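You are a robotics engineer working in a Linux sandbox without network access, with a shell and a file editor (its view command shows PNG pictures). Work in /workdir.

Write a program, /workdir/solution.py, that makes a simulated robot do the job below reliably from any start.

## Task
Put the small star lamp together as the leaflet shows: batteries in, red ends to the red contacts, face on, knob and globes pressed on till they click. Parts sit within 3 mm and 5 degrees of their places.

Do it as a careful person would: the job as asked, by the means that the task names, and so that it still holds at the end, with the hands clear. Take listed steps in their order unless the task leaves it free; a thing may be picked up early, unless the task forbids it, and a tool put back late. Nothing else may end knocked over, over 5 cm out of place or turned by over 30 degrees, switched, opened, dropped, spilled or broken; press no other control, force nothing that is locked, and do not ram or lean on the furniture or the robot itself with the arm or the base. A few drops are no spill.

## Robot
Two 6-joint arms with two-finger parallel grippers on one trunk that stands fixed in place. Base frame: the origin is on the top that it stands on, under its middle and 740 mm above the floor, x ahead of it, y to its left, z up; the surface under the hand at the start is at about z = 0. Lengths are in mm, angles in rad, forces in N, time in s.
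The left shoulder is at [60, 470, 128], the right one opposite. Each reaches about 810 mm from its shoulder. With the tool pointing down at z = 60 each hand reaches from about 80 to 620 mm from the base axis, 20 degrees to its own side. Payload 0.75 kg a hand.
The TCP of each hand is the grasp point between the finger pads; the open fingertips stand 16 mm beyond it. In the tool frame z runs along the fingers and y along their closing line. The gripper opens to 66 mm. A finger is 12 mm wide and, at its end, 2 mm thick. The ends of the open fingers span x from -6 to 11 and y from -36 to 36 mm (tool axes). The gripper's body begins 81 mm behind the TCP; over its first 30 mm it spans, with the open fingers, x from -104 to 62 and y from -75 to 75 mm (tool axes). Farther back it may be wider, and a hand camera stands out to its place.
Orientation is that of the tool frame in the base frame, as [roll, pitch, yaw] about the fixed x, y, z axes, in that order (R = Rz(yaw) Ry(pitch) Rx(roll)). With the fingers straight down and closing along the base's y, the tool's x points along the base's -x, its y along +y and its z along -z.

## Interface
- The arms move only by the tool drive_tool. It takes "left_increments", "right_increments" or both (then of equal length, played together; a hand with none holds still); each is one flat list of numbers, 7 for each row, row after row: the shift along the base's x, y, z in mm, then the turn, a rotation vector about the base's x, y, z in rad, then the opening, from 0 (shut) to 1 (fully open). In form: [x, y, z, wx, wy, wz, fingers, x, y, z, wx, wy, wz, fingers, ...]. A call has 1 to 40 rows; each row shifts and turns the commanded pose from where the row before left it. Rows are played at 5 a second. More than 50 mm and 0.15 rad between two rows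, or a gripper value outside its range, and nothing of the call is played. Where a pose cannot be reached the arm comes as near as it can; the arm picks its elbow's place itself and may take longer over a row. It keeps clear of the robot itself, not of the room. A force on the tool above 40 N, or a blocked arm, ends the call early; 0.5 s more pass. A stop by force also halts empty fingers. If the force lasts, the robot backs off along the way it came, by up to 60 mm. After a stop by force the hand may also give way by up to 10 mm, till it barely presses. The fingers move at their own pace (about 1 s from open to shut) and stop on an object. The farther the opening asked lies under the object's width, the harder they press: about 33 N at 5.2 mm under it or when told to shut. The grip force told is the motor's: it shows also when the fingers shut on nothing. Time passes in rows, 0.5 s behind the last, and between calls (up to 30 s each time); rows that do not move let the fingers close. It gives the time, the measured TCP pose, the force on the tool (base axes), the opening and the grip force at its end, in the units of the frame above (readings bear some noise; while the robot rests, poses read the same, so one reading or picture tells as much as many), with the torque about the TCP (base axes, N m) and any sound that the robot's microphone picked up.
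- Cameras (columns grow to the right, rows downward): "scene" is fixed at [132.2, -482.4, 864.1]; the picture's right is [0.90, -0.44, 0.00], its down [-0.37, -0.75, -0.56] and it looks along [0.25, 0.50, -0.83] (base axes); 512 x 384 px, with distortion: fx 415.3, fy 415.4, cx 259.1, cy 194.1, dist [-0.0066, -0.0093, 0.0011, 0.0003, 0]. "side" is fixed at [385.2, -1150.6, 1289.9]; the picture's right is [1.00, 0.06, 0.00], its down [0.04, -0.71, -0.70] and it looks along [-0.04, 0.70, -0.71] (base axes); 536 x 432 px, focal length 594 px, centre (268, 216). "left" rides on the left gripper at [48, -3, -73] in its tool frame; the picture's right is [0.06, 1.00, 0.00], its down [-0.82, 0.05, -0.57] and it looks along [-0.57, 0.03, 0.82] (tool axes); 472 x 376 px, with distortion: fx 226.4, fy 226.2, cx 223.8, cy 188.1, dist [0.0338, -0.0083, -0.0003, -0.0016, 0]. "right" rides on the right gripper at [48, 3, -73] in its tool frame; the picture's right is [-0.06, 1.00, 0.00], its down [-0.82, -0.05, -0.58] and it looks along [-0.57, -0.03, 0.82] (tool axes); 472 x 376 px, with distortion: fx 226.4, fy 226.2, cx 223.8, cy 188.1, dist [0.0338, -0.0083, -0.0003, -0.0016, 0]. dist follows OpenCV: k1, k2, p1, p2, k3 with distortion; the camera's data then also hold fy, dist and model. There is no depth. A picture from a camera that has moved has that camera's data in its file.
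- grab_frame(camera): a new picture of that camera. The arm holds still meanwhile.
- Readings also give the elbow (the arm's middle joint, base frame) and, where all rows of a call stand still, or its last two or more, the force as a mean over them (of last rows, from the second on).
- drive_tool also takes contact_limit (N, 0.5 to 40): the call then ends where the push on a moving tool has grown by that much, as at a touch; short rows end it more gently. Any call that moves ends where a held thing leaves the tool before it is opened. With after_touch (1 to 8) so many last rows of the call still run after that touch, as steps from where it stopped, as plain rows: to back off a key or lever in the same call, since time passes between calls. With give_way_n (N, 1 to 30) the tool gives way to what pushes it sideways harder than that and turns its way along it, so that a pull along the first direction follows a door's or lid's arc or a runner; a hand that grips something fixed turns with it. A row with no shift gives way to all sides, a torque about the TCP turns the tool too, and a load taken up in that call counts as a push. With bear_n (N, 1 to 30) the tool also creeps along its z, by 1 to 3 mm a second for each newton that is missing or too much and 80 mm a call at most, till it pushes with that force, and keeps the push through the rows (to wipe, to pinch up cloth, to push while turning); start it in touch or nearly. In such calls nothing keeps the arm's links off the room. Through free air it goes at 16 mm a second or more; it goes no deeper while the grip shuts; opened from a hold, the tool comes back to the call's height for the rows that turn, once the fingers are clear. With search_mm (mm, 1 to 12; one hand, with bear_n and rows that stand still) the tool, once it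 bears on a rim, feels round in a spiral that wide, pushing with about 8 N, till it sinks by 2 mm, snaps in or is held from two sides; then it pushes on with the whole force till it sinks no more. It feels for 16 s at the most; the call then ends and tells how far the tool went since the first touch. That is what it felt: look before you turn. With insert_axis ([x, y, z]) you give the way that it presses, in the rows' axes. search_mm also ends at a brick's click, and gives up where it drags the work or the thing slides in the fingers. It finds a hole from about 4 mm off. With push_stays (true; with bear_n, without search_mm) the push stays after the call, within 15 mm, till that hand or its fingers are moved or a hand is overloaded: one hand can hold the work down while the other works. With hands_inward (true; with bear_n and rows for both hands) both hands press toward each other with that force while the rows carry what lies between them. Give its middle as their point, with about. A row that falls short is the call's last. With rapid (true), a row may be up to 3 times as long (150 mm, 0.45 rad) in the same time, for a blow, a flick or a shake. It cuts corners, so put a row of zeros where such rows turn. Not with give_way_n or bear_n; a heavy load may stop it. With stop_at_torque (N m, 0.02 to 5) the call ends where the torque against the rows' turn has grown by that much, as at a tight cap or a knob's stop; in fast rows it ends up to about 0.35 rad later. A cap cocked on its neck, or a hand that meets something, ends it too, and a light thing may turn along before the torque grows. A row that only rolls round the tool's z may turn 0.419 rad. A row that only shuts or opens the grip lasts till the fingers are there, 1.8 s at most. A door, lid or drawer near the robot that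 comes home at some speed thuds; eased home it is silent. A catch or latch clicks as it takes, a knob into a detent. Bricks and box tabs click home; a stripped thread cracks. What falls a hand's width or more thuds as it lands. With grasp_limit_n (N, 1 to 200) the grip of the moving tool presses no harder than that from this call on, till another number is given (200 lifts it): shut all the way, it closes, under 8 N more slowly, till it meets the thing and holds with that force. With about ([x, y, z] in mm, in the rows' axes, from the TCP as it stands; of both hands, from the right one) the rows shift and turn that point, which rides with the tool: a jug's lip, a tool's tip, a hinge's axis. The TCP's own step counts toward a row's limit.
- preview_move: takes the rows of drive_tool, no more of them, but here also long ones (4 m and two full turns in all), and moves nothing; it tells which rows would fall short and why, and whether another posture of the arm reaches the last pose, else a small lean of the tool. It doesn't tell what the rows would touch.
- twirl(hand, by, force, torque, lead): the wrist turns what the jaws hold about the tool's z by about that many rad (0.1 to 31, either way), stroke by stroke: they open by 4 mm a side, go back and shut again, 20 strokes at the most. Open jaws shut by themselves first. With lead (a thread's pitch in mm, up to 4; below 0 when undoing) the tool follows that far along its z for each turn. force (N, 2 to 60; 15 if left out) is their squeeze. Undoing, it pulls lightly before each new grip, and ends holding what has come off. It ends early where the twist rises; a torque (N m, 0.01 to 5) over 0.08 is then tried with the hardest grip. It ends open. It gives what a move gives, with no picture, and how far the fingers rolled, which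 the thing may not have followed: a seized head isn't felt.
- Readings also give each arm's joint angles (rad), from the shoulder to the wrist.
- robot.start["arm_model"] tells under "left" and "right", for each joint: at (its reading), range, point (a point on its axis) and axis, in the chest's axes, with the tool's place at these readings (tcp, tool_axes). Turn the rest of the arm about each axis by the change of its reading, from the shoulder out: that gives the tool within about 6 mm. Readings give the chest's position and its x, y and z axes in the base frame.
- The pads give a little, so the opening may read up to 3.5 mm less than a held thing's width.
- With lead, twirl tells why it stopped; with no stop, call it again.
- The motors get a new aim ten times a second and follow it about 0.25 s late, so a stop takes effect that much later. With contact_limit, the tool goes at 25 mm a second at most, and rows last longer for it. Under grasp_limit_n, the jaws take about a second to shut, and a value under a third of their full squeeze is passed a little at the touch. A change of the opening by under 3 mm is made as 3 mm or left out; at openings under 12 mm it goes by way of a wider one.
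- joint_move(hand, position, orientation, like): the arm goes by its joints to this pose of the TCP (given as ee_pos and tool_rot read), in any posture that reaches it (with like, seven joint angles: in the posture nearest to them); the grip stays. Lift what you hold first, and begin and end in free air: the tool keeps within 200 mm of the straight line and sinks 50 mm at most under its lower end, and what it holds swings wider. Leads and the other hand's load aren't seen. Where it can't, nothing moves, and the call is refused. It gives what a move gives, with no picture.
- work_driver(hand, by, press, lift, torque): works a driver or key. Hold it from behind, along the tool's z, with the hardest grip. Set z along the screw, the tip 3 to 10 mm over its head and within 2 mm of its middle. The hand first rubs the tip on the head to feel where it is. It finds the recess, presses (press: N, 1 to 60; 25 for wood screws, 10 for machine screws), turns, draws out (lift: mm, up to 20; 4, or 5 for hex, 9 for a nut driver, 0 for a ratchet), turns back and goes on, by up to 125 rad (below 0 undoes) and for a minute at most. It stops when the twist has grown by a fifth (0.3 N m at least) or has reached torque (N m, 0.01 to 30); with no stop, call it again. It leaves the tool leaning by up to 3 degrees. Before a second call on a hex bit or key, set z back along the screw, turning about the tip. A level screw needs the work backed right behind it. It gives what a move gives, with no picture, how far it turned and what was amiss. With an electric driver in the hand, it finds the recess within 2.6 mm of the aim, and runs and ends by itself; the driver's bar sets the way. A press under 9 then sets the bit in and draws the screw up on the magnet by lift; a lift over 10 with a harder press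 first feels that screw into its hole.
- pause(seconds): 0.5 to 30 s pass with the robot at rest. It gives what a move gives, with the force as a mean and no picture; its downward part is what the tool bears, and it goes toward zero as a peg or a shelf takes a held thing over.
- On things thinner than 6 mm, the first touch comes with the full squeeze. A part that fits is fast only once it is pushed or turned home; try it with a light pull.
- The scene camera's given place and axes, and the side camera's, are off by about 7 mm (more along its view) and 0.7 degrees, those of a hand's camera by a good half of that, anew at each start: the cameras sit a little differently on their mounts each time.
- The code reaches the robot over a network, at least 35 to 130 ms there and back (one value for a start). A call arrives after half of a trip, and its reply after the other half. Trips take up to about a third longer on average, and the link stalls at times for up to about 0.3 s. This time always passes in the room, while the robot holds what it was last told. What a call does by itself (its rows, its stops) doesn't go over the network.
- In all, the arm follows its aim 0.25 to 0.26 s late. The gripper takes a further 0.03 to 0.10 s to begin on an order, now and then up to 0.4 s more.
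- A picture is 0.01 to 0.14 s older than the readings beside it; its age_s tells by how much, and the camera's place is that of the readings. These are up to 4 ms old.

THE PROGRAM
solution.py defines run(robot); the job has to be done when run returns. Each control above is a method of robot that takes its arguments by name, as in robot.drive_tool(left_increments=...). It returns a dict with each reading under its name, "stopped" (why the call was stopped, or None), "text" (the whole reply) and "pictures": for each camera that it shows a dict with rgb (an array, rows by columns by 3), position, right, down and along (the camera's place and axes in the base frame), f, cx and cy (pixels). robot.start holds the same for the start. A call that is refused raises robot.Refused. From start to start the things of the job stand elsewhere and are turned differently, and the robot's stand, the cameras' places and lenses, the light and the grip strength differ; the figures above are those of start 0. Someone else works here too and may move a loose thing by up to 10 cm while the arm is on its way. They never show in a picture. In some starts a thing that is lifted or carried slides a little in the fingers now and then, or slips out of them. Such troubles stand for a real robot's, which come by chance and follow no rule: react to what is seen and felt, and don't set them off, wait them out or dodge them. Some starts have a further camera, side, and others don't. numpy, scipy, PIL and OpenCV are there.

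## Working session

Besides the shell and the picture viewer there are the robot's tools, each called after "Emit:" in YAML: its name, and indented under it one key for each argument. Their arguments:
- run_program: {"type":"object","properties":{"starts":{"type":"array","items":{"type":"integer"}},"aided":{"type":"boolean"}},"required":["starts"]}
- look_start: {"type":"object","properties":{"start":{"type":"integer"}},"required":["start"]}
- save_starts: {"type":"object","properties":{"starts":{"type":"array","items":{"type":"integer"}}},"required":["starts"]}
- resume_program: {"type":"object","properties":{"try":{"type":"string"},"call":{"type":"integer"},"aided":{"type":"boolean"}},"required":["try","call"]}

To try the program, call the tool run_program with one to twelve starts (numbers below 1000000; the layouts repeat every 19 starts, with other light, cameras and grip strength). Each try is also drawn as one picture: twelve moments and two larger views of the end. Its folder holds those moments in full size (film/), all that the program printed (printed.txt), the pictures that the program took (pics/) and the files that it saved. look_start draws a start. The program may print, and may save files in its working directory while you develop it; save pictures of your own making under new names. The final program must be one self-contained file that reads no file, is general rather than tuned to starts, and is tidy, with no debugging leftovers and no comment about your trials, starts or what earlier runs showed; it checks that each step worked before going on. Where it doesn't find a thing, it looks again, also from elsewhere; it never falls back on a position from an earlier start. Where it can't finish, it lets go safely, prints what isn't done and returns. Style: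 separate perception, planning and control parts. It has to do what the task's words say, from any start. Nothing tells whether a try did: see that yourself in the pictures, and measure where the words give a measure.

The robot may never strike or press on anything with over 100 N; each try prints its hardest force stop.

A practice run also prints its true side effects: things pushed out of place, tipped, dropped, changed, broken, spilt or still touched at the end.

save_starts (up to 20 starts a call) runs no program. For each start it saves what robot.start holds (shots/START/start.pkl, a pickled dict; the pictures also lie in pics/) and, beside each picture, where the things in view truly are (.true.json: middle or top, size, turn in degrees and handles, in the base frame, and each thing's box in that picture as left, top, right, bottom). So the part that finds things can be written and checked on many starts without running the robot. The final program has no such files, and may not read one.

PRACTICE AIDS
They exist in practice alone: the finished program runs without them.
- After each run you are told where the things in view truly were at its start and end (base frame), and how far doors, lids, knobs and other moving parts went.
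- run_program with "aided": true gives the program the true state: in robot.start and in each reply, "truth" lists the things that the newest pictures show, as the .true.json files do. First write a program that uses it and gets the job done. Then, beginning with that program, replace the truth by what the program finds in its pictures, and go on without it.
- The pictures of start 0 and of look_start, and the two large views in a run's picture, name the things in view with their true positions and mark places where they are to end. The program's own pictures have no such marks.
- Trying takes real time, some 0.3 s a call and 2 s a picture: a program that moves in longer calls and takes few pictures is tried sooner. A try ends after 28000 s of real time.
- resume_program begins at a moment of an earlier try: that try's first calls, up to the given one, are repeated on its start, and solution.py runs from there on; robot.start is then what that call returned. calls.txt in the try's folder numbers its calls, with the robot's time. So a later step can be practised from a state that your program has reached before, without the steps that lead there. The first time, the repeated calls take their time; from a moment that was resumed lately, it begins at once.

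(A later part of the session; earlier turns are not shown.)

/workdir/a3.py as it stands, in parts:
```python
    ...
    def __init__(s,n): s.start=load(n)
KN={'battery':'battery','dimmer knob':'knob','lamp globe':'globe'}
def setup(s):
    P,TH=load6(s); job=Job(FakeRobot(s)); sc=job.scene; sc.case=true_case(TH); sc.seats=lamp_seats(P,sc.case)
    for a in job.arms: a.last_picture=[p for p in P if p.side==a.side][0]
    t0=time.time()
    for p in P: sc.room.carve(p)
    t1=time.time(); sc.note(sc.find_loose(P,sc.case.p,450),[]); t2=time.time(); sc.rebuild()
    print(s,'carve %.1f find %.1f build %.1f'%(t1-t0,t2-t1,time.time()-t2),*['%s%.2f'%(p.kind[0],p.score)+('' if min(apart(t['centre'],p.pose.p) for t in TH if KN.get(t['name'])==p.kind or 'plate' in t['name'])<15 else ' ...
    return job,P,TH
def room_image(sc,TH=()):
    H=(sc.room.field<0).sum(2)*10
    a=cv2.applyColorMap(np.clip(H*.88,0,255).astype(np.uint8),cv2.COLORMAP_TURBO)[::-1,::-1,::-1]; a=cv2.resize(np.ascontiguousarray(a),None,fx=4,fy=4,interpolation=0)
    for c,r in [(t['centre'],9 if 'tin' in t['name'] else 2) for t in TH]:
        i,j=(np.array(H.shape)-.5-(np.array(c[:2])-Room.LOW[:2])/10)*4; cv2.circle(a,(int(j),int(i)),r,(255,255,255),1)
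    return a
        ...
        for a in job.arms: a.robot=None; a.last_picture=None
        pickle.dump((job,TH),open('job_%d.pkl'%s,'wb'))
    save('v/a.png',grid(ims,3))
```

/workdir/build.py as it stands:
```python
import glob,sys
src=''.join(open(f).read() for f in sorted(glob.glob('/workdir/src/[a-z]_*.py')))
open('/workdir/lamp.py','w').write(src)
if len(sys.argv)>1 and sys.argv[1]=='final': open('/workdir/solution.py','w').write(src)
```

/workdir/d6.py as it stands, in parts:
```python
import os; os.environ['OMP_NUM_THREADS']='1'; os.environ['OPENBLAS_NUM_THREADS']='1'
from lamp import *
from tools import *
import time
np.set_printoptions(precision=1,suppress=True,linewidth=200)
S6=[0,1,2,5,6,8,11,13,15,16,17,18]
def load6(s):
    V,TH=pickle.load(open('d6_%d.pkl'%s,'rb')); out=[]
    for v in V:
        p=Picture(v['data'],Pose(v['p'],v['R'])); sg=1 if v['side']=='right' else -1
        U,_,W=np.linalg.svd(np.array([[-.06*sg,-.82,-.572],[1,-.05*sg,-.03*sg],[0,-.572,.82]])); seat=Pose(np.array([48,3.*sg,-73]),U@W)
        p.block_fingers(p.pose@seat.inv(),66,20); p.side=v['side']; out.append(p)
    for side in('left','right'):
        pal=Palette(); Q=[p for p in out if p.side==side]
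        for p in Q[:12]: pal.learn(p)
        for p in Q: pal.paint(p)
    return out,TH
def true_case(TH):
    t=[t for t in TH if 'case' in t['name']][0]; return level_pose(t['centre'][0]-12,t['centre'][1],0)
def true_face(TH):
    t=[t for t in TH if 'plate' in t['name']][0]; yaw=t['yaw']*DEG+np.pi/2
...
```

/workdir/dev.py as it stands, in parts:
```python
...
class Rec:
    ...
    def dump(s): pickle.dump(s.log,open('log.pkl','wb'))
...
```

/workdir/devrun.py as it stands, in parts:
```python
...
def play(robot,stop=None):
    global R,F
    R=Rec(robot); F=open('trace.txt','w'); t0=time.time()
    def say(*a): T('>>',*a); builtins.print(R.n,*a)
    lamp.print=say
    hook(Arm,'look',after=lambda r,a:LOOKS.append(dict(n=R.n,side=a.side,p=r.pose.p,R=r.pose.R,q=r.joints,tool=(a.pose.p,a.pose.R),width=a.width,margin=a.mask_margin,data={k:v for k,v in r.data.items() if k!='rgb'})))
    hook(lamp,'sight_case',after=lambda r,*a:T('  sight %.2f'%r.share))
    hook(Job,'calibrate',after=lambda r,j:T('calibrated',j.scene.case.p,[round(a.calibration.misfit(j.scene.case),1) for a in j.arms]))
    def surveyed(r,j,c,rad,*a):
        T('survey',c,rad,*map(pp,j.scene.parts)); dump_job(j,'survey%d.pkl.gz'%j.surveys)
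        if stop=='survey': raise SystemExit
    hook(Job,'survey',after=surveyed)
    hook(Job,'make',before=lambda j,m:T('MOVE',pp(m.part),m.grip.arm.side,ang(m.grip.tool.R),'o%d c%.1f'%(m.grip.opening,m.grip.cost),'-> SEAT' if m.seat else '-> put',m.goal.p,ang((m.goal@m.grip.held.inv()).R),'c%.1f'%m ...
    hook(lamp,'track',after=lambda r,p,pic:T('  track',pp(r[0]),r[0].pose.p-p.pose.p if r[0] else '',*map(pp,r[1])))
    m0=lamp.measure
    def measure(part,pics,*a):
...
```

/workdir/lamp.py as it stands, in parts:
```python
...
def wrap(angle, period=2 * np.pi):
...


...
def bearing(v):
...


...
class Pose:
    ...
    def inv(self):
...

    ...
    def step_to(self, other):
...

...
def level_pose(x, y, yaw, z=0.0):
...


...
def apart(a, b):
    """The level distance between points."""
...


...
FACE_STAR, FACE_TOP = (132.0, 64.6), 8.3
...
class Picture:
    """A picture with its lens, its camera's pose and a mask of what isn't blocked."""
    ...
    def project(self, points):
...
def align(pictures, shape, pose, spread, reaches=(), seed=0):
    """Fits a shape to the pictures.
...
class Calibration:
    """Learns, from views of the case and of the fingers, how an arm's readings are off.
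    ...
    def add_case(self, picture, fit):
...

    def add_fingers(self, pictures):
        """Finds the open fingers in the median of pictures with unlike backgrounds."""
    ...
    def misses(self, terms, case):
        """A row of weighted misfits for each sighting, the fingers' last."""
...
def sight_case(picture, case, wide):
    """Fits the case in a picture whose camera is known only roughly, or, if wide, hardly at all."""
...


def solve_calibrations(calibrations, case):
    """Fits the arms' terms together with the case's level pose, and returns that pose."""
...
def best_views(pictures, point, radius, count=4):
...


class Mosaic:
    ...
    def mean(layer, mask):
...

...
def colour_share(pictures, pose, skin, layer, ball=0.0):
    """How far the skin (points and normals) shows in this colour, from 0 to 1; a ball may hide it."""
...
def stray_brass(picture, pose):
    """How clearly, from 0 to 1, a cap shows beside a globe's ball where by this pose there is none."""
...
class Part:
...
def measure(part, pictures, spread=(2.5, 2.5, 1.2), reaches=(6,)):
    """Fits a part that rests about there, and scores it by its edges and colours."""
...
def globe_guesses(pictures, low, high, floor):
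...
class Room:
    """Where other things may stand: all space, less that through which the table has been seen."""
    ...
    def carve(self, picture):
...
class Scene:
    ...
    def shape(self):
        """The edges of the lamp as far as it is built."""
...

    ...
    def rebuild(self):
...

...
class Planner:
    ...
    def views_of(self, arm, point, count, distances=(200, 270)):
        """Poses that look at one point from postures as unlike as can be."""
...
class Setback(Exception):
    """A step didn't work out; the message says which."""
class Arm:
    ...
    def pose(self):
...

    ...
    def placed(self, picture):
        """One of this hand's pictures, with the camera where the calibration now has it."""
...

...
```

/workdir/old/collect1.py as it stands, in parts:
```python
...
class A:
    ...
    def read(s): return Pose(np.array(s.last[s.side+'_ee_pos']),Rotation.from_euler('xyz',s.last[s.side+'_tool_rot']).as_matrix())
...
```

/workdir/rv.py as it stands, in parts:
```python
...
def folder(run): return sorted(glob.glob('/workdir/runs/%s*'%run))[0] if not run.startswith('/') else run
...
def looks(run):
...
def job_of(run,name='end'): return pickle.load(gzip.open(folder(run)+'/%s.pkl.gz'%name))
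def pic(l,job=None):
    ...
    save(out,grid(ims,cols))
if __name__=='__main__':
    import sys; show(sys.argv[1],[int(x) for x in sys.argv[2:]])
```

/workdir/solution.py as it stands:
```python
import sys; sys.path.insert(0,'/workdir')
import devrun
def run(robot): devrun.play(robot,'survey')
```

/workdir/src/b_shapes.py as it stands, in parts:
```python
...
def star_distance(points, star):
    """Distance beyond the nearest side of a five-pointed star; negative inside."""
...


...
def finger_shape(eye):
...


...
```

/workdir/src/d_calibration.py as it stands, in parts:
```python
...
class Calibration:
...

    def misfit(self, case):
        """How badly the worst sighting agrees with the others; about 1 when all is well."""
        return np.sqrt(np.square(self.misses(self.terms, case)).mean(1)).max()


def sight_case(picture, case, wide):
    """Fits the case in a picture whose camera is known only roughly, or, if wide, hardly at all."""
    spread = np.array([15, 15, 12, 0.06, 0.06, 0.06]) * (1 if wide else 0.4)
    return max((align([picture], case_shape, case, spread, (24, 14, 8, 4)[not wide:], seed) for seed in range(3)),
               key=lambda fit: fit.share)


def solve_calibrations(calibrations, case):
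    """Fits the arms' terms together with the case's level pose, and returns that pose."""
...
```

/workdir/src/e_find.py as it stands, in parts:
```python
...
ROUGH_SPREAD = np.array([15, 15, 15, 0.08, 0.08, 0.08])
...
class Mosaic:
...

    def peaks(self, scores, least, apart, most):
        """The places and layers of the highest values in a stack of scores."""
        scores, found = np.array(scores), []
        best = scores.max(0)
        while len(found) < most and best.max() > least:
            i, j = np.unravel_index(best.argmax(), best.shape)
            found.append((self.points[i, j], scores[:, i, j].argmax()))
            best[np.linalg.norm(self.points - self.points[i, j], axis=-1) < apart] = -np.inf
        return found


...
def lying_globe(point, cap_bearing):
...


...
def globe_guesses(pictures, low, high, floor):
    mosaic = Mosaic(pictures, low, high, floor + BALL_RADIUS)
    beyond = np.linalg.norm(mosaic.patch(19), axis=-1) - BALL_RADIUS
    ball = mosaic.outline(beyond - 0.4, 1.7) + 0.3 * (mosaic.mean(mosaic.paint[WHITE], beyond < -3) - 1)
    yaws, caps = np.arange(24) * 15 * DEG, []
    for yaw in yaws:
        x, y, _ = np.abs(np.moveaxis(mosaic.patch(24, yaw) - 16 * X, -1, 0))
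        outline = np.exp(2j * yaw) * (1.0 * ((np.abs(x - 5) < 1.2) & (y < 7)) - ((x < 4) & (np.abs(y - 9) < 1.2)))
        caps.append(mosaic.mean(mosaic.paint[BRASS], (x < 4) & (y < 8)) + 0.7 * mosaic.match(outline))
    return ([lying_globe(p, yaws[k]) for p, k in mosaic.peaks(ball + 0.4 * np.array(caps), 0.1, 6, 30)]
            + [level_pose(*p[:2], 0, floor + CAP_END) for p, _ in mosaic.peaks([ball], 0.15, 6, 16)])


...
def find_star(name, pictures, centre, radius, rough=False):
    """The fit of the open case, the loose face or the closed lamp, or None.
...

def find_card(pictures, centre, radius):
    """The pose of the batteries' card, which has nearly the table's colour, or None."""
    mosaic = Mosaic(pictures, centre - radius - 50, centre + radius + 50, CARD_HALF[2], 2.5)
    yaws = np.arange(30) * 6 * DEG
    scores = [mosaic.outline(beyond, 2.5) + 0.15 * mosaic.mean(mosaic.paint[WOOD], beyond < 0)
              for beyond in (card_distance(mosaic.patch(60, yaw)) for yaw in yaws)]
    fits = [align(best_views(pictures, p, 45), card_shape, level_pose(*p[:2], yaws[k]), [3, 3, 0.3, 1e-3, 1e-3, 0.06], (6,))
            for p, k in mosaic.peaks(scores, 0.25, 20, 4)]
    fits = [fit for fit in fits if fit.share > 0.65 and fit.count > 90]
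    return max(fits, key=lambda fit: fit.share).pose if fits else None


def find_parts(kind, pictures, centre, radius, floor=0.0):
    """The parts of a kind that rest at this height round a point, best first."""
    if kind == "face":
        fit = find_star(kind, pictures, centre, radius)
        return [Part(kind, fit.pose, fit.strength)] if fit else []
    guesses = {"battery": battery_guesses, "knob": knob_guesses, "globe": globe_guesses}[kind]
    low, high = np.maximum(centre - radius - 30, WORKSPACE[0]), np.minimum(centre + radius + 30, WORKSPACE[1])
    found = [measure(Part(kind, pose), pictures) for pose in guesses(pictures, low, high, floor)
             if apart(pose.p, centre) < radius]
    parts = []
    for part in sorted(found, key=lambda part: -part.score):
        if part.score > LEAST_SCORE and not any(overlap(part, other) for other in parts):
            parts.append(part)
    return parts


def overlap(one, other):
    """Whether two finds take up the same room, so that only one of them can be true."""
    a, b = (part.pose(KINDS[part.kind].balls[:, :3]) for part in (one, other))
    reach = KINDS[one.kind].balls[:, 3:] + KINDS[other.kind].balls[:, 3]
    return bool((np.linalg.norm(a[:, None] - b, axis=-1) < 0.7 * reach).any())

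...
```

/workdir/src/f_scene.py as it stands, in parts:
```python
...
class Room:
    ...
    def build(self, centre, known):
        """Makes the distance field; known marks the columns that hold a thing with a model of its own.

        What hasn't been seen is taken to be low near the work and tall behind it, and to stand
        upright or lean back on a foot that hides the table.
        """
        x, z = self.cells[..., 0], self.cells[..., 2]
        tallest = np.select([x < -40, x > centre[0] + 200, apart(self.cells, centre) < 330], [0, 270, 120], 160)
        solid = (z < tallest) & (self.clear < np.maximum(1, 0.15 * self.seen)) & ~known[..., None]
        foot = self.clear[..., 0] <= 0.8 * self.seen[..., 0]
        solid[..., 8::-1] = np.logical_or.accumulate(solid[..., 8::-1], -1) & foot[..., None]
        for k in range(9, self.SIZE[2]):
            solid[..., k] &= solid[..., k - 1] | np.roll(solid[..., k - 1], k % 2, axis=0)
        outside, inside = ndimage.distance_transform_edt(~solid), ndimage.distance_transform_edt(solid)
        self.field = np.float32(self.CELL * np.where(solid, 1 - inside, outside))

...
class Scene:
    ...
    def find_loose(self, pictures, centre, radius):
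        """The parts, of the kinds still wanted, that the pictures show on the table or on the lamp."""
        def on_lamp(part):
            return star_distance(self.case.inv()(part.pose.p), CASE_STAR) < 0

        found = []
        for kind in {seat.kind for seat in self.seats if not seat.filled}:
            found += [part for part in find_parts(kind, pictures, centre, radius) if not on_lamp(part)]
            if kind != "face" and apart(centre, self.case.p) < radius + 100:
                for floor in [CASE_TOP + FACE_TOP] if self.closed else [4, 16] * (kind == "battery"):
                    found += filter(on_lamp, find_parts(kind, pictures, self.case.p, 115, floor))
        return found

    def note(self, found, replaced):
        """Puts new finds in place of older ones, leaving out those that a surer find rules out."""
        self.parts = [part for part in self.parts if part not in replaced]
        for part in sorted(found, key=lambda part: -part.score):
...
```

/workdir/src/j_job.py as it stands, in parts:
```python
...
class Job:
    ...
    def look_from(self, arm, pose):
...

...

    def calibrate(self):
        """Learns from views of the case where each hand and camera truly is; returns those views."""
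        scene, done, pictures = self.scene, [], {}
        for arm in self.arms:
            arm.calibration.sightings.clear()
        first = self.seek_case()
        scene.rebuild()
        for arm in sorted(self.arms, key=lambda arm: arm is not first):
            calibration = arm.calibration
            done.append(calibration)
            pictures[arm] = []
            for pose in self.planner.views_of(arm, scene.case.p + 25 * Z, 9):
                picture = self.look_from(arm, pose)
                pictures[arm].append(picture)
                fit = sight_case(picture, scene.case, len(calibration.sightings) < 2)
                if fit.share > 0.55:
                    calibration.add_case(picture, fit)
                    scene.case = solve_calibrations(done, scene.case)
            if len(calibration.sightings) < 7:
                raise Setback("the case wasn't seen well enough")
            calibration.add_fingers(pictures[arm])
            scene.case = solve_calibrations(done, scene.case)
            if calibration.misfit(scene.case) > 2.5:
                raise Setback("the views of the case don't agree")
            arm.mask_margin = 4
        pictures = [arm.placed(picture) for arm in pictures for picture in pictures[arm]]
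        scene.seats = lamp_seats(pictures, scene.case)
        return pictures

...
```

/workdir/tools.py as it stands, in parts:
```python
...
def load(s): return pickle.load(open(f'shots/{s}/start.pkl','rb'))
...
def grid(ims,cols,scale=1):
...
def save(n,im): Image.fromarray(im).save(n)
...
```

```bash
cd /workdir && cat >> rv.py <<'E'
def survey_pics(run,name='survey1'):
    job=job_of(run,name); L=looks(run); n=[int(l.split()[0]) for l in open(folder(run)+'/trace.txt') if ' survey ' in l][0]
    return job,[pic(l,job) for k,l in L.items() if k<=n]
def crops(P,c,r=30,count=4,size=200,shape=None,pose=None):
    out=[]
    for p in best_views(P,np.array(c,float),22,count):
        u=p.project(np.array(c,float)); k=r*p.focal[0]/np.linalg.norm(p.pose.p-c)*1.15; M=np.array([[size/2/k,0,size/2-u[0]*size/2/k],[0,size/2/k,size/2-u[1]*size/2/k]])
        a=cv2.warpAffine(p.rgb,M,(size,size),flags=cv2.INTER_CUBIC)
        if shape:
            for x in p.project(pose(shape(pose.inv()(p.pose.p))[0])): cv2.circle(a,tuple(np.int32(M@[*x,1])),1,(0,160,255),-1)
        out.append(a)
    return out
E
python3 - <<'E'
from rv import *
ims=[]
for run,c in(('016_start7',(319,-186,14)),('016_start7',(239,-224,14)),('016_start9',(70,-100,14))):
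    job,P=survey_pics(run); ims+=crops(P,c,count=6)
    for g in globe_guesses(P,np.array(c)-60,np.array(c)+60,0):
        if apart(g.p,c)<12:
            m=measure(Part('globe',g),P); V=best_views(P,g.p,22); f=align(V,globe_shape,m.pose,[.1]*3+[1e-3]*3)
            print(run,g.p,m.pose.p,m.lying,'%.2f'%m.score,'bearing %d'%(bearing(-m.pose.R[:,2])/DEG),'str %.2f white %.2f brass %.2f'%(f.strength,colour_share(V,m.pose,BALL_SKIN,WHITE),colour_share(V,m.pose,CAP_SKIN,BRASS,15)),[round(float(stray_brass(v,m.pose)),2) for v in V])
save('v/a.png',grid(ims,6))
E
```

```text
016_start7 [ 319.  -186.    13.9] [ 319.2 -185.8   13.9] True 0.36 bearing 21 str 0.51 white 0.94 brass 0.64 [0.03, 0.34, 0.0, 0.0]
016_start7 [ 325.  -189.    13.9] [ 324.6 -190.6   13.9] True 0.12 bearing 40 str 0.22 white 0.94 brass 0.39 [0.23, 0.0, 0.0, 0.0]
016_start7 [ 319.  -192.    13.9] [ 318.9 -185.8   13.9] True 0.23 bearing -12 str 0.38 white 0.94 brass 0.45 [0.06, 0.3, 0.14, 0.09]
016_start7 [ 313.  -186.    13.9] [ 318.9 -185.8   13.9] True 0.22 bearing -17 str 0.38 white 0.95 brass 0.44 [0.38, 0.07, 0.21, 0.25]
016_start7 [ 319.  -187.5   20.2] [ 318.2 -185.3   20.2] False 0.07 bearing -29 str 0.25 white 0.95 brass 0.00 [0.41, 0.1, 0.27, 0.43]
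016_start7 [ 323.5 -192.    20.2] [ 324.6 -189.6   20.2] False 0.03 bearing -112 str 0.08 white 0.95 brass 0.09 [0.4, 0.55, 0.24, 0.4]
016_start7 [ 240.5 -225.5   13.9] [ 239.5 -224.7   13.9] True 0.24 bearing -64 str 0.48 white 0.94 brass 0.28 [0.0, 0.0, 0.0, 0.0]
016_start7 [ 234.5 -224.    13.9] [ 239.4 -224.6   13.9] True 0.20 bearing -45 str 0.42 white 0.94 brass 0.29 [0.0, 0.0, 0.0, 0.0]
016_start7 [ 240.5 -219.5   13.9] [ 239.6 -224.7   13.9] True 0.24 bearing -65 str 0.49 white 0.94 brass 0.28 [0.0, 0.0, 0.0, 0.0]
016_start7 [ 240.5 -231.5   13.9] [ 239.7 -225.1   13.9] True 0.09 bearing 65 str 0.29 white 0.94 brass 0.00 [0.0, 0.97, 0.67, 0.0]
016_start7 [ 246.5 -219.5   13.9] [ 244.2 -218.5   13.9] True 0.08 bearing -109 str 0.18 white 0.93 brass 0.23 [0.0, 0.0, 0.0, 0.0]
016_start7 [ 246.5 -230.    13.9] [ 243.6 -230.8   13.9] True 0.05 bearing 155 str 0.20 white 0.88 brass 0.00 [0.0, 0.0, 0.0, 0.0]
016_start7 [ 239.  -224.    20.2] [ 238.9 -222.8   20.2] False 0.13 bearing -59 str 0.22 white 0.95 brass 0.02 [0.0, 0.3, 0.0, 0.0]
016_start7 [ 242.  -230.    20.2] [ 241.9 -229.2   20.2] False 0.12 bearing 67 str 0.20 white 0.93 brass 0.10 [0.0, 0.13, 0.0, 0.0]
016_start7 [ 245.  -224.    20.2] [ 238.9 -222.8   20.2] False 0.13 bearing -53 str 0.20 white 0.95 brass 0.02 [0.0, 0.0, 0.0, 0.31]
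016_start7 [ 248.  -230.    20.2] [ 242.1 -229.3   20.2] False 0.13 bearing 81 str 0.18 white 0.93 brass 0.09 [0.0, 0.0, 0.0, 0.1]
016_start7 [ 240.5 -218.    20.2] [ 238.8 -222.6   20.2] False 0.16 bearing -56 str 0.23 white 0.95 brass 0.01 [0.0, 0.28, 0.0, 0.0]
016_start7 [ 233.  -225.5   20.2] [ 238.8 -222.7   20.2] False 0.14 bearing -44 str 0.24 white 0.95 brass 0.01 [0.0, 0.3, 0.0, 0.0]
016_start9 [  73.  -100.    13.9] [ 71.4 -99.3  13.9] True 0.23 bearing 25 str 0.57 white 0.94 brass 0.18 [0.0, 0.0, 0.0, 0.0]
016_start9 [  73.  -106.    13.9] [ 71.5 -99.4  13.9] True 0.22 bearing 26 str 0.57 white 0.94 brass 0.16 [0.0, 0.0, 0.0, 0.0]
016_start9 [  67.  -100.    13.9] [ 71.1 -99.3  13.9] True 0.19 bearing -9 str 0.52 white 0.94 brass 0.14 [0.0, 0.0, 0.0, 0.0]
016_start9 [  67.  -106.    13.9] [  66.5 -106.5   13.9] True 0.08 bearing 39 str 0.26 white 0.94 brass 0.00 [0.0, 0.0, 0.0, 0.01]
016_start9 [  79.  -100.    13.9] [ 80.  -98.7  13.9] True 0.05 bearing -155 str 0.22 white 0.82 brass 0.00 [0.0, 0.0, 0.0, 0.01]
016_start9 [  71.5 -100.    20.2] [  70.5 -100.1   20.2] False 0.32 bearing 100 str 0.44 white 0.95 brass 0.00 [0.01, 0.03, 0.0, 0.49]
016_start9 [  73.  -106.    20.2] [  70.5 -100.3   20.2] False 0.33 bearing 108 str 0.46 white 0.95 brass 0.00 [0.01, 0.03, 0.0, 0.46]
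016_start9 [  77.5 -101.5   20.2] [  70.6 -100.1   20.2] False 0.31 bearing 108 str 0.45 white 0.95 brass 0.00 [0.01, 0.04, 0.0, 0.5]
016_start9 [  65.5 -100.    20.2] [  70.4 -100.1   20.2] False 0.33 bearing 101 str 0.47 white 0.95 brass 0.00 [0.0, 0.03, 0.0, 0.45]
016_start9 [  67.  -106.    20.2] [  70.3 -100.2   20.2] False 0.32 bearing 109 str 0.47 white 0.95 brass 0.00 [0.01, 0.03, 0.0, 0.43]
```

View /workdir/v/a.png

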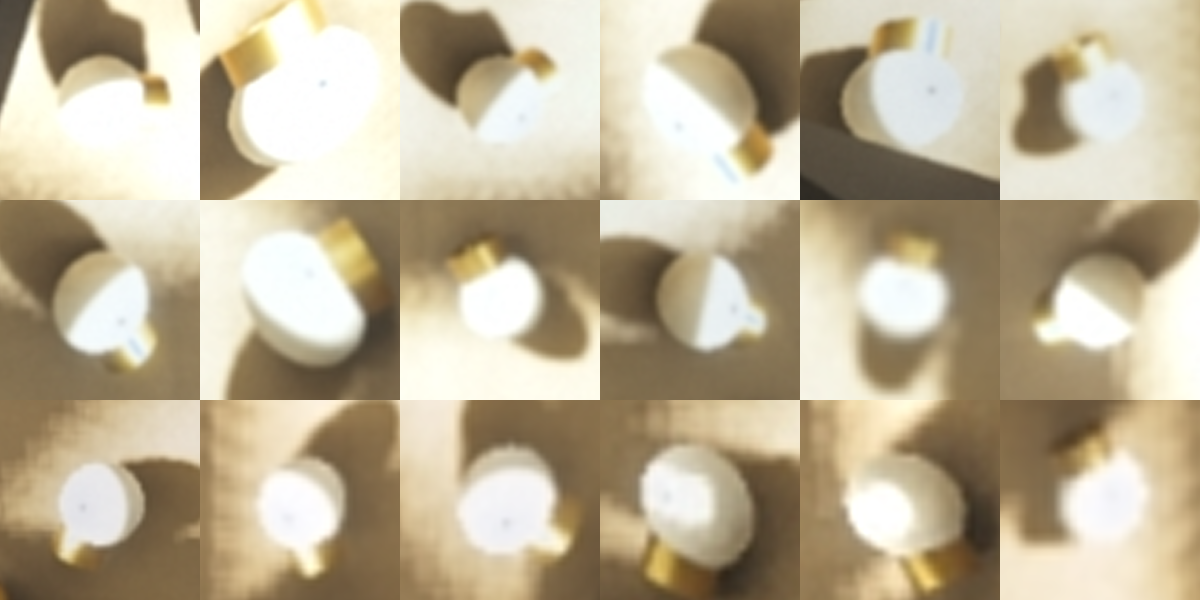

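```bash
cd /workdir && python3 - <<'E'
from rv import *
for run in ['014','016_start1','016_start5','016_start7','016_start9','016_start12','016_start16']:
    job=job_of(run,'survey1')
    for a in job.arms:
        c=a.calibration; M=c.misses(c.terms,job.scene.case); print(run,a.side[0],np.sqrt((M**2).mean(1)),'terms/sd',c.terms/c.SPREAD)
E
```

```text
014 r [0.8 0.6 0.4 0.8 1.2 0.5 0.7 1.  0.7 1.  0.4] terms/sd [ 0.1 -0.1 -0.3  0.2 -1.1  1.1 -0.2  0.1  1.4 -1.1 -0.3  1.2 -0.   0.1  0.   0.3 -0.  -0.2  0.7]
014 l [0.6 0.6 0.5 0.7 0.3 0.7 1.1 0.4 0.8 1. ] terms/sd [-0.2  0.7 -0.2  0.9 -0.2 -0.1  0.9  0.2 -0.4 -0.9  0.7  0.3  0.   0.8 -0.  -0.3 -0.2  0.5 -2.2]
016_start1 r [0.9 0.3 1.  0.5 0.6 0.8 0.9 1.  0.4 0.8] terms/sd [ 0.5 -0.1 -0.3 -0.6  0.2 -0.3  1.2  1.2 -0.9 -0.7 -0.3 -0.7  0.  -0.4 -0.2 -0.3 -0.2 -0.6  0.5]
016_start1 l [1.4 0.6 0.6 1.2 0.8 1.3 0.8 1.8 0.6 0.9 1.7] terms/sd [ 1.  -0.6 -0.3 -1.4  0.6 -0.5 -1.2 -0.4  1.   0.  -0.8  0.1  0.  -0.4  0.2  0.3 -0.1 -0.8  1.6]
016_start5 r [0.8 0.4 0.4 0.6 0.7 0.3 0.5 0.8 0.6 0.3] terms/sd [ 0.4  0.2 -0.2 -0.6 -0.5  0.5  0.6 -0.9  0.9 -0.6  0.3  0.9 -0.1 -0.  -0.1 -0.1 -0.1  0.   0.3]
016_start5 l [0.8 0.6 0.7 0.7 0.7 0.8 0.4 0.8 0.7 0.5 1.2] terms/sd [ 0.6 -0.5  0.4 -0.7 -0.5 -0.5  0.2  0.2  0.7  0.4  0.2  0.2 -0.  -0.1  0.1  0.1  0.2 -0.3  0.6]
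016_start7 r [1.3 0.8 0.8 1.1 0.7 0.9 0.7 0.6 0.7 1.1 1.1] terms/sd [ 0.4  0.1 -0.4 -0.6  0.3 -1.1  2.   0.2 -1.9  0.4 -0.1  0.4 -0.1 -0.4 -0.1  0.3 -0.2 -0.8  0.5]
016_start7 l [0.5 0.4 0.7 0.6 0.7 0.7 0.9 0.7 1.1 1.4] terms/sd [ 0.1  0.3 -0.2  0.1  0.5  0.4  1.4 -0.5  0.1  0.4  0.2  0.3 -0.   0.4  0.1 -0.3  0.1  0.3 -0.4]
016_start9 r [0.5 0.8 0.7 0.9 0.6 0.5 0.8 0.8 0.4 0.4 0.5] terms/sd [-0.6  0.2 -0.7  0.6  0.8 -0.7 -0.  -0.9  0.3  0.5 -0.5  0.9 -0.   0.5  0.1 -0.  -0.1 -0.4 -0. ]
016_start9 l [0.9 1.  0.6 0.7 0.7 0.7 1.4 0.8 0.7 1.5] terms/sd [-0.5 -0.3 -0.5  0.5 -0.1  0.2 -0.3 -0.5  1.1  0.3 -0.7 -1.8  0.   0.8 -0.1  0.  -0.1  0.5  0.9]
016_start12 r [1.2 0.4 0.6 0.7 0.7 1.7 0.9 0.7 0.7 1.5 0.9] terms/sd [ 0.  -0.3  0.3 -1.2 -0.2 -1.7  0.4 -0.1 -0.2 -1.3  0.2  0.9 -0.1  0.8 -0.  -0.3  0.4 -1.4  0.2]
016_start12 l [1.5 0.5 2.1 1.3 1.7 1.  1.2 1.2 1.4 0.4] terms/sd [ 0.2  0.1 -0.5 -1.3 -1.6 -0.4  1.  -0.8  1.2  0.8  0.4 -0.9 -0.1  0.1  0.   0.3  0.1 -1.4  1.3]
016_start16 r [0.8 0.7 0.9 0.7 0.8 0.8 0.4 0.3 0.9 0.8] terms/sd [ 0.5 -0.7  0.5 -0.6  0.7 -0.7 -1.3 -0.1  1.8  0.   0.9 -0.2 -0.  -0.2 -0.   0.6  0.3 -0.9  1. ]
016_start16 l [0.5 1.  0.8 2.1 0.5 0.9 0.8 1.  0.4 1.5 1. ] terms/sd [-0.3 -0.2 -0.3  0.7  1.3 -1.2  0.4 -0.5 -1.5 -0.  -0.3 -2.   0.1 -0.   0.  -0.6  0.   1.2  0.5]
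```

```bash
cd /workdir && cat > s7.py <<'E'
from rv import *
job=job_of('016_start16','survey1'); L=looks('016_start16'); a=job.arms[1]; ims=[]
for lo,hi in((0,27),(28,57),(58,85)):
    P=[pic(l,job) for n,l in L.items() if lo<=n<=hi and l['side']=='left'][-9:]
    c=Calibration(a.kin,a.calibration.given_seat); c.terms=a.calibration.terms.copy()
    for p in P:
        f=sight_case(p,job.scene.case,False); c.add_case(p,f)
    c.add_fingers(P); case=solve_calibrations([c],job.scene.case); M=c.misses(c.terms,case); print(np.sqrt((M**2).mean(1)),case.p,c.fingers[0].p, a.calibration.fingers[0].step_to(c.fingers[0])*[1,1,1,57,57,57])
    m=Picture(dict(P[0].data,rgb=np.median([p.rgb for p in P],0)),level_pose(0,0,0)); b=m.rgb.copy()
    for x in m.project(c.fingers[0](finger_shape(0)[0])): cv2.circle(b,tuple(np.int32(x+.5)),1,(255,0,0),-1)
    print(align([m],finger_shape,c.fingers[0],[.01]*3+[1e-4]*3).share); ims.append(b)
save('v/a.png',grid(ims,3))
E
python3 s7.py
```

```text
[0.9 0.8 3.3 1.3 0.7 0.8 1.3 0.6 1.4 0.7] [297.9 124.2   0. ] [ 0.7 -4.2 92.8] [-0.2  0.4 -0.2 -0.1  0.5 -0.3]
0.9016393442622951
[1.1 0.8 2.8 1.3 0.9 0.9 0.9 0.7 1.2 1.5] [297.7 124.7   0. ] [ 0.9 -4.6 92.8] [-0.   0.  -0.1  0.1 -0.1 -0. ]
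0.9016393442622951
[0.7 0.9 0.9 2.  0.7 1.2 1.1 0.5 0.5 1.3] [298.  124.5   0. ] [ 0.8 -4.1 92.6] [-0.1  0.5 -0.3 -0.2  0.7 -0.2]
0.7868852459016393
```

View /workdir/v/a.png

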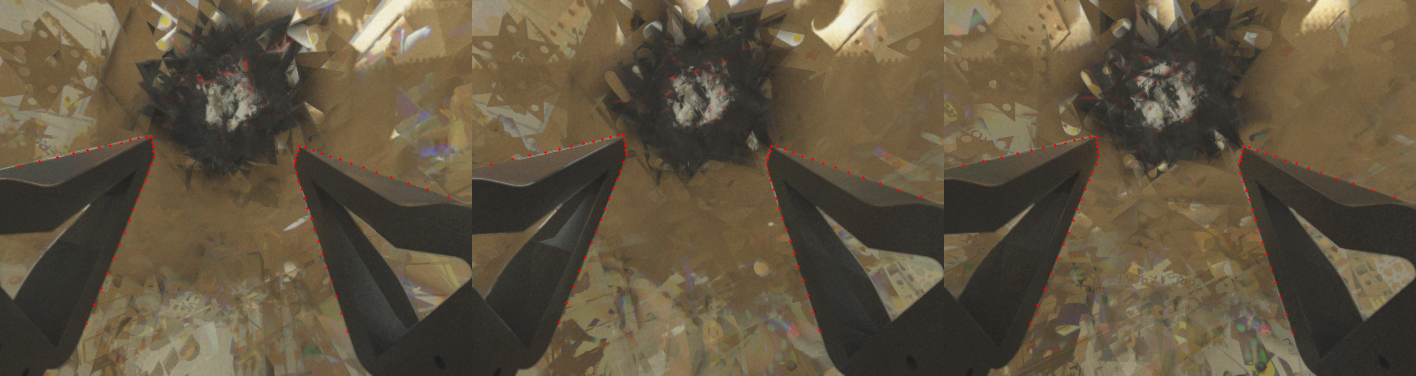

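```bash
cd /workdir && python3 - <<'E'
def sub(f,pairs):
    f='src/'+f; s=open(f).read()
    for a,b in pairs:
        assert s.count(a)==1,(f,a[:60],s.count(a)); s=s.replace(a,b)
    open(f,'w').write(s)
sub('d_calibration.py',[('''    def misfit(self, case):
        """How badly the worst sighting agrees with the others; about 1 when all is well."""
        return np.sqrt(np.square(self.misses(self.terms, case)).mean(1)).max()
''','''    def weed(self, case):
        """Drops the sightings that don't agree with the others."""
        misfits = np.sqrt(np.square(self.misses(self.terms, case)).mean(1))
        self.sightings = [sighting for sighting, misfit in zip(self.sightings, misfits) if misfit < 4]
'''),('''def sight_case(picture, case, wide):
    """Fits the case in a picture whose camera is known only roughly, or, if wide, hardly at all."""
    spread = np.array([15, 15, 12, 0.06, 0.06, 0.06]) * (1 if wide else 0.4)
    return max((align([picture], case_shape, case, spread, (24, 14, 8, 4)[not wide:], seed) for seed in range(3)),
               key=lambda fit: fit.share)


''','')])
sub('e_find.py',[('''def find_card(''','''def sight_case(picture, case):
    """The fit of the case in a picture whose camera is known only roughly, or None."""
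    for scale, reaches in ((0.4, (14, 8, 4)), (1, (24, 14, 8, 4))):
        fit = max((align([picture], case_shape, case, scale * ROUGH_SPREAD, reaches, seed) for seed in range(3)),
                  key=lambda fit: fit.share)
        if fit.share > 0.6:
            return fit
    fit = find_star("case", [picture], case.p, 80, rough=True)
    return fit if fit and fit.share > 0.6 and abs(wrap(fit.pose.yaw - case.yaw)) < 0.5 else None


def find_card('''),
('''    def peaks(self, scores, least, apart, most):
        """The places and layers of the highest values in a stack of scores."""''','''    def peaks(self, scores, least, spacing, most):
        """The places and layers of the highest values in a stack of scores, and not too many in one place."""'''),
('''            best[np.linalg.norm(self.points - self.points[i, j], axis=-1) < apart] = -np.inf
''','''            distance = apart(self.points, self.points[i, j])
            best[distance < spacing] = -np.inf
            best[distance < 3 * spacing] *= 0.7
'''),
('''    for part in sorted(found, key=lambda part: -part.score):
        if part.score > LEAST''','''    for part in sorted(found, key=lambda part: -part.score * (1 if part.lying else 0.55)):
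        if part.score > LEAST'''),
('''mosaic.peaks(ball + 0.4 * np.array(caps), 0.1, 6, 30)]''','''mosaic.peaks(ball + 0.4 * np.array(caps), 0.08, 6, 40)]'''),
('''mosaic.peaks([ball], 0.15, 6, 16)])''','''mosaic.peaks([ball], 0.12, 6, 12)])'''),
])
sub('f_scene.py',[('''                    found += filter(on_lamp, find_parts(kind, pictures, self.case.p, 115, floor))
        return found
''','''                    found += filter(on_lamp, find_parts(kind, pictures, self.case.p, 115, floor))
        for face in [part for part in found if part.kind == "face"]:
            found = [part for part in found
                     if part is face or star_distance(face.pose.inv()(part.pose.p), FACE_STAR) > 0]
        return found
''')])
sub('j_job.py',[('''            calibration = arm.calibration
            done.append(calibration)
            pictures[arm] = []
            for pose in self.planner.views_of(arm, scene.case.p + 25 * Z, 9):
                picture = self.look_from(arm, pose)
                pictures[arm].append(picture)
                fit = sight_case(picture, scene.case, len(calibration.sightings) < 2)
                if fit.share > 0.55:
                    calibration.add_case(picture, fit)
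                    scene.case = solve_calibrations(done, scene.case)
            if len(calibration.sightings) < 7:
                raise Setback("the case wasn't seen well enough")
            calibration.add_fingers(pictures[arm])
            scene.case = solve_calibrations(done, scene.case)
            if calibration.misfit(scene.case) > 2.5:
                raise Setback("the views of the case don't agree")
            arm.mask_margin = 4
''','''            done.append(arm.calibration)
            pictures[arm], missed = [], []
            for pose in self.planner.views_of(arm, scene.case.p + 25 * Z, 9):
                pictures[arm].append(self.look_from(arm, pose))
                if not self.learn_from(arm, pictures[arm][-1], done):
                    missed.append(pictures[arm][-1])
            for picture in missed:
                self.learn_from(arm, arm.placed(picture), done)
            arm.calibration.add_fingers(pictures[arm])
            arm.calibration.weed(solve_calibrations(done, scene.case))
            if len(arm.calibration.sightings) < 7:
                raise Setback("the views of the case don't agree")
            scene.case = solve_calibrations(done, scene.case)
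            arm.mask_margin = 4
'''),('''    def calibrate(self):
''','''    def learn_from(self, arm, picture, calibrations):
        """Adds a view of the case to the calibrations; tells whether the case was found in it."""
        fit = sight_case(picture, self.scene.case)
        if fit:
            arm.calibration.add_case(picture, fit)
            self.scene.case = solve_calibrations(calibrations, self.scene.case)
        return fit is not None

    def calibrate(self):
''')])
E
sed -i "s/T('  sight %.2f'%r.share))/T('  sight %.2f'%(r.share if r else 0)))/; s/\[round(a.calibration.misfit(j.scene.case),1) for a in j.arms\]/[(len(a.calibration.sightings),float(np.sqrt((a.calibration.misses(a.calibration.terms,j.scene.case)**2).mean(1)).max().round(1))) for a in j.arms]/" devrun.py
python3 build.py; cat > s8.py <<'E'
from rv import *
import sys
KN={'battery':'battery','dimmer knob':'knob','lamp globe':'globe'}
def report(tag,sc,TH):
    T=[t for t in TH if t['name'] in KN]; out=[]
    for p in sc.parts:
        d=min([apart(t['centre'],p.pose.p) for t in T if KN[t['name']]==p.kind] or [0])
        out.append('%s%.2f'%(p.kind[0].upper() if p.kind=='globe' and not p.lying else p.kind[0],p.score)+('' if d<22 else '@%d,%d,%d'%tuple(p.pose.p)))
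    print(tag,len(sc.parts),*out)
def layout(s):
    TH=[]; on=False
    for l in open('layouts.txt'):
        if not l.startswith(' '): on=int(l.split()[0])==s%19
        elif on: TH.append(dict(name=l.split('[')[0].strip(),centre=eval('['+l.split('[')[1].split(']')[0]+']')))
    return TH
if __name__=='__main__':
    for run in sys.argv[1:]:
        job,P=survey_pics(run); sc=job.scene; sc.parts=[]; t0=time.time(); sc.note(sc.find_loose(P,sc.case.p,450),[])
        report(run+' %.0fs'%(time.time()-t0),sc,layout(int(folder(run).split('start')[1])))
E
python3 s8.py 014 016_start1 016_start5 016_start7 & python3 s8.py 016_start9 016_start12 016_start16; wait
```

```text
016_start9 20s 10 f0.64 g0.59 g0.52 g0.51 g0.50 g0.46 b0.35 b0.30 k0.29 g0.23
016_start12 19s 10 f0.68 b0.50 g0.50 g0.47 g0.42 g0.41 g0.40 g0.38 b0.34 k0.33
016_start16 22s 10 g0.62 g0.59 f0.56 g0.54 g0.50 b0.49 b0.45 g0.43 g0.39 k0.33
014 19s 10 f0.61 g0.57 g0.55 g0.51 g0.47 b0.43 g0.42 b0.33 k0.30 g0.29
016_start1 19s 10 g0.59 f0.57 g0.56 g0.55 g0.53 g0.53 g0.53 b0.43 k0.37 b0.33
016_start5 16s 10 f0.69 g0.51 g0.50 g0.48 g0.46 g0.40 b0.37 g0.36 b0.35 k0.27
016_start7 19s 10 f0.60 g0.49 g0.47 g0.46 g0.43 b0.37 b0.30 k0.26 g0.24 g0.22
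```

```bash
cd /workdir && cat > sub.py <<'E'
def sub(f,pairs):
    f='/workdir/src/'+f; s=open(f).read()
    for a,b in pairs:
        assert s.count(a)==1,(f,a[:60],s.count(a)); s=s.replace(a,b)
    open(f,'w').write(s)
def between(f,a,b,new):
    f='/workdir/src/'+f; s=open(f).read(); i=s.index(a); j=s.index(b,i) if b else len(s); open(f,'w').write(s[:i]+new+s[j:])
E
python3 - <<'E'
from sub import *
sub('e_find.py',[('''            parts.append(part)
    return parts
''','''            parts.append(part)
    return [best_turned(part, pictures) if part.lying else part for part in parts]


def best_turned(globe, pictures):
    """The best fit of a lying globe, among those with its cap a little to either side."""
    others = [Part("globe", lying_globe(globe.pose.p, bearing(-globe.pose.R[:, 2]) + swing)) for swing in (-0.5, 0, 0.5)]
    return max([globe] + [measure(other, pictures) for other in others], key=lambda part: part.score)
''')])
E
python3 build.py; cat > mk.py <<'E'
from s8 import *
for run in sys.argv[1:]:
    job,P=survey_pics(run); sc=job.scene; s=int(folder(run).split('start')[1]); sc.parts=[]; sc.room=Room()
    for p in P: sc.room.carve(p)
    sc.card=find_card(P,sc.case.p,450); sc.note(sc.find_loose(P,sc.case.p,450),[]); sc.rebuild(); report(run,sc,layout(s))
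    sc.room.cells=np.float32(sc.room.cells); pickle.dump((job,layout(s)),open('job_%d.pkl'%s,'wb'))
E
python3 mk.py 014 016_start1 016_start5 016_start7 & python3 mk.py 016_start9 016_start12 016_start16; wait
python3 - <<'E'
from a3 import *
save('v/a.png',grid([room_image(j.scene,TH) for j,TH in (pickle.load(open('job_%d.pkl'%s,'rb')) for s in (0,1,5,7,9,16))],3))
E
```

```text
016_start9 10 f0.64 g0.59 g0.53 g0.52 g0.50 g0.46 b0.35 b0.30 k0.29 g0.23
016_start12 10 f0.68 b0.50 g0.50 g0.47 g0.42 g0.41 g0.40 g0.39 b0.34 k0.33
016_start16 10 g0.62 g0.59 f0.56 g0.55 g0.50 b0.49 b0.45 g0.45 g0.39 k0.33
014 10 f0.61 g0.57 g0.55 g0.51 g0.47 b0.43 g0.42 b0.33 g0.30 k0.30
016_start1 10 g0.59 f0.57 g0.56 g0.55 g0.54 g0.53 g0.53 b0.43 k0.37 b0.33
016_start5 10 f0.69 g0.51 g0.50 g0.49 g0.46 g0.41 b0.37 g0.36 b0.35 k0.27
016_start7 10 f0.60 g0.49 g0.48 g0.46 g0.44 b0.37 g0.35 b0.30 k0.26 g0.24
```

View /workdir/v/a.png

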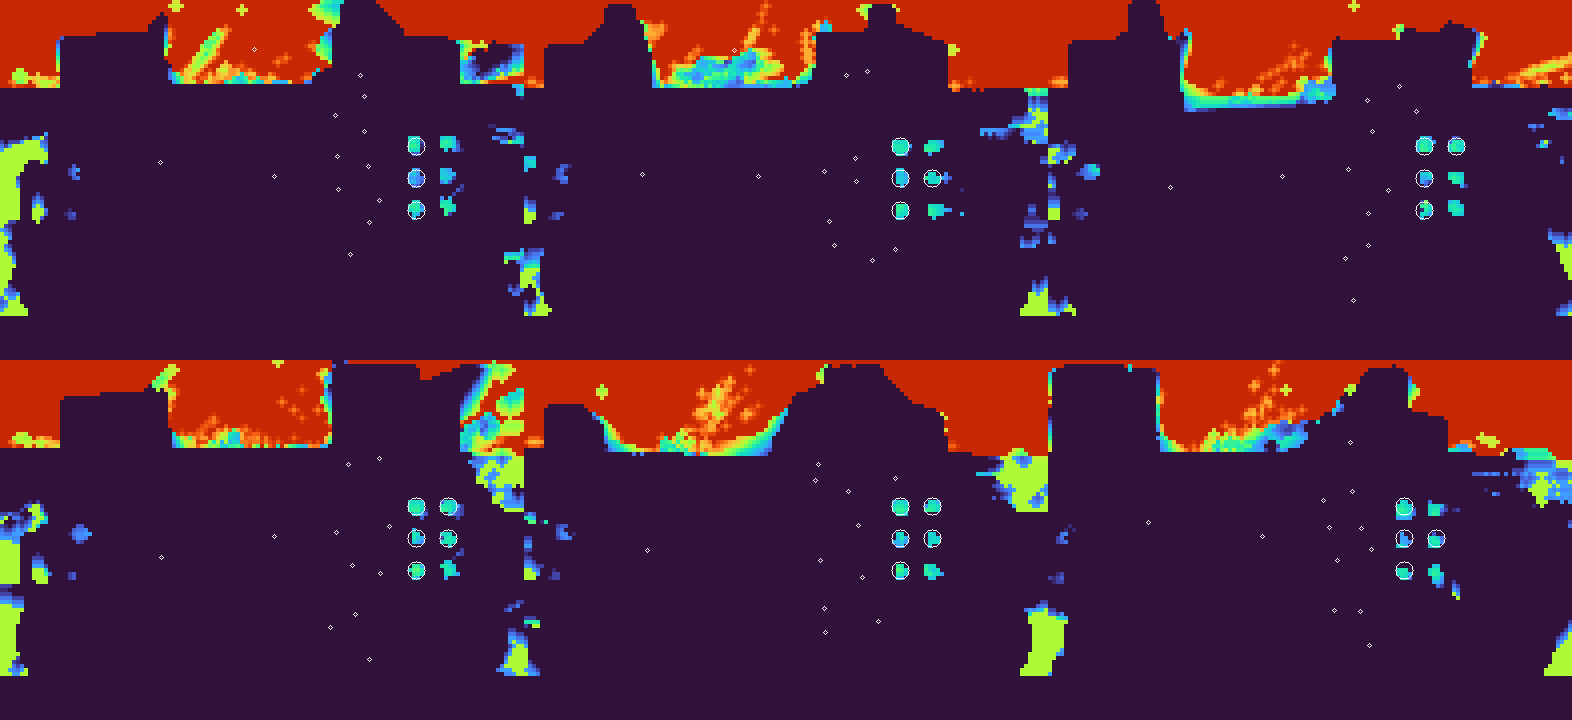

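```bash
cd /workdir && python3 - <<'E'
from sub import *
sub('f_scene.py',[('''(self.clear < np.maximum(1, 0.15 * self.seen))''','''(self.clear < np.maximum(1, np.where(z < 90, 0.3, 0.15) * self.seen))'''),
('''        solid[..., 8::-1] = np.logical_or.accumulate(solid[..., 8::-1], -1) & foot[..., None]
''','''        solid[..., :9] = ((solid[..., :2] | solid[..., 2:9].any(-1, keepdims=True)).any(-1) & foot)[..., None]
        solid[..., 2:9] &= self.clear[..., 2:9].min(-1, keepdims=True) < 1e9
''')])
between('f_scene.py','        solid[..., :9] =','        for k in range(9','''        solid[..., :9] = (solid[..., :9] | solid[..., 2:9].any(-1, keepdims=True)) & foot[..., None]
''')
E
python3 build.py; python3 - <<'E'
from a3 import *
ims=[]
for s in (0,1,5,7,9,16):
    j,TH=pickle.load(open('job_%d.pkl'%s,'rb')); j.scene.rebuild(); ims.append(room_image(j.scene,TH)[40:300,100:])
save('v/a.png',grid(ims,3))
E
python3 a4.py q 0 1 5 7 > o1.txt & python3 a4.py q 9 12 16 > o2.txt; wait; cat o1.txt o2.txt
```

```text
0
    battery 2 moves    face 1 moves    knob 1 moves  globe r 370,-181 108/27 c14.2 -> put 190,-210 15/48 c25.1 r22 0.4+0.0s
  globe r 576,-242 -2/49 c9.2 -> put 190,-210 0/48 lying c39.6 r22 0.6+0.1s
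    globe 15 moves
  time 8
1
  battery r 575,-204 -178/27 c12.5 -> put 100,-60 -59/29 c28.1 r21 0.3+0.0s
    battery 4 moves    face 1 moves    knob 1 moves  globe r 139,-119 110/29 c10.5 -> put 220,-60 92/52 c27.8 r11 0.5+0.0s
  globe r 201,-114 -63/29 c11.6 -> put 130,-60 177/52 c25.0 r11 0.5+0.0s
  globe r 564,-150 -69/10 c8.8 -> put 130,-60 88/11 lying c39.7 r22 0.6+0.1s
  globe r 130,-60 0/27 c7.7 -> put 130,-60 116/50 c18.3 r22 0.3+0.1s
    globe 14 moves
  time 7
5
    battery 3 moves    face 1 moves    knob 1 moves  globe r 539,-228 -114/27 c10.7 -> put 130,-60 144/50 c22.9 r22 0.3+0.1s
  globe r 285,-196 2/29 c9.9 -> put 130,-60 177/53 c24.2 r21 0.2+0.0s
    globe 12 moves
  time 6
7
    battery 2 moves    face 1 moves    knob 1 moves  globe r 335,-318 161/27 c20.2 -> put 550,-270 44/50 c32.7 r12 0.8+0.0s
  globe l 130,90 -76/27 c8.0 -> put 130,90 -116/50 c18.6 r22 0.4+0.1s
    globe 13 moves
  time 7
9
    battery 3 moves    face 1 moves    knob 1 moves  globe r 455,-278 50/14 c5.8 -> put 160,-90 16/17 lying c33.6 r11 1.0+0.0s
    globe 15 moves
  time 12
12
    battery 2 moves    face 1 moves    knob 1 moves    globe 14 moves
  time 6
16
    battery 3 moves    face 1 moves    knob 1 moves  globe r 248,-64 36/29 c11.0 -> put 220,-60 -11/53 c24.6 r11 0.5+0.0s
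    globe 14 moves
  time 7
```

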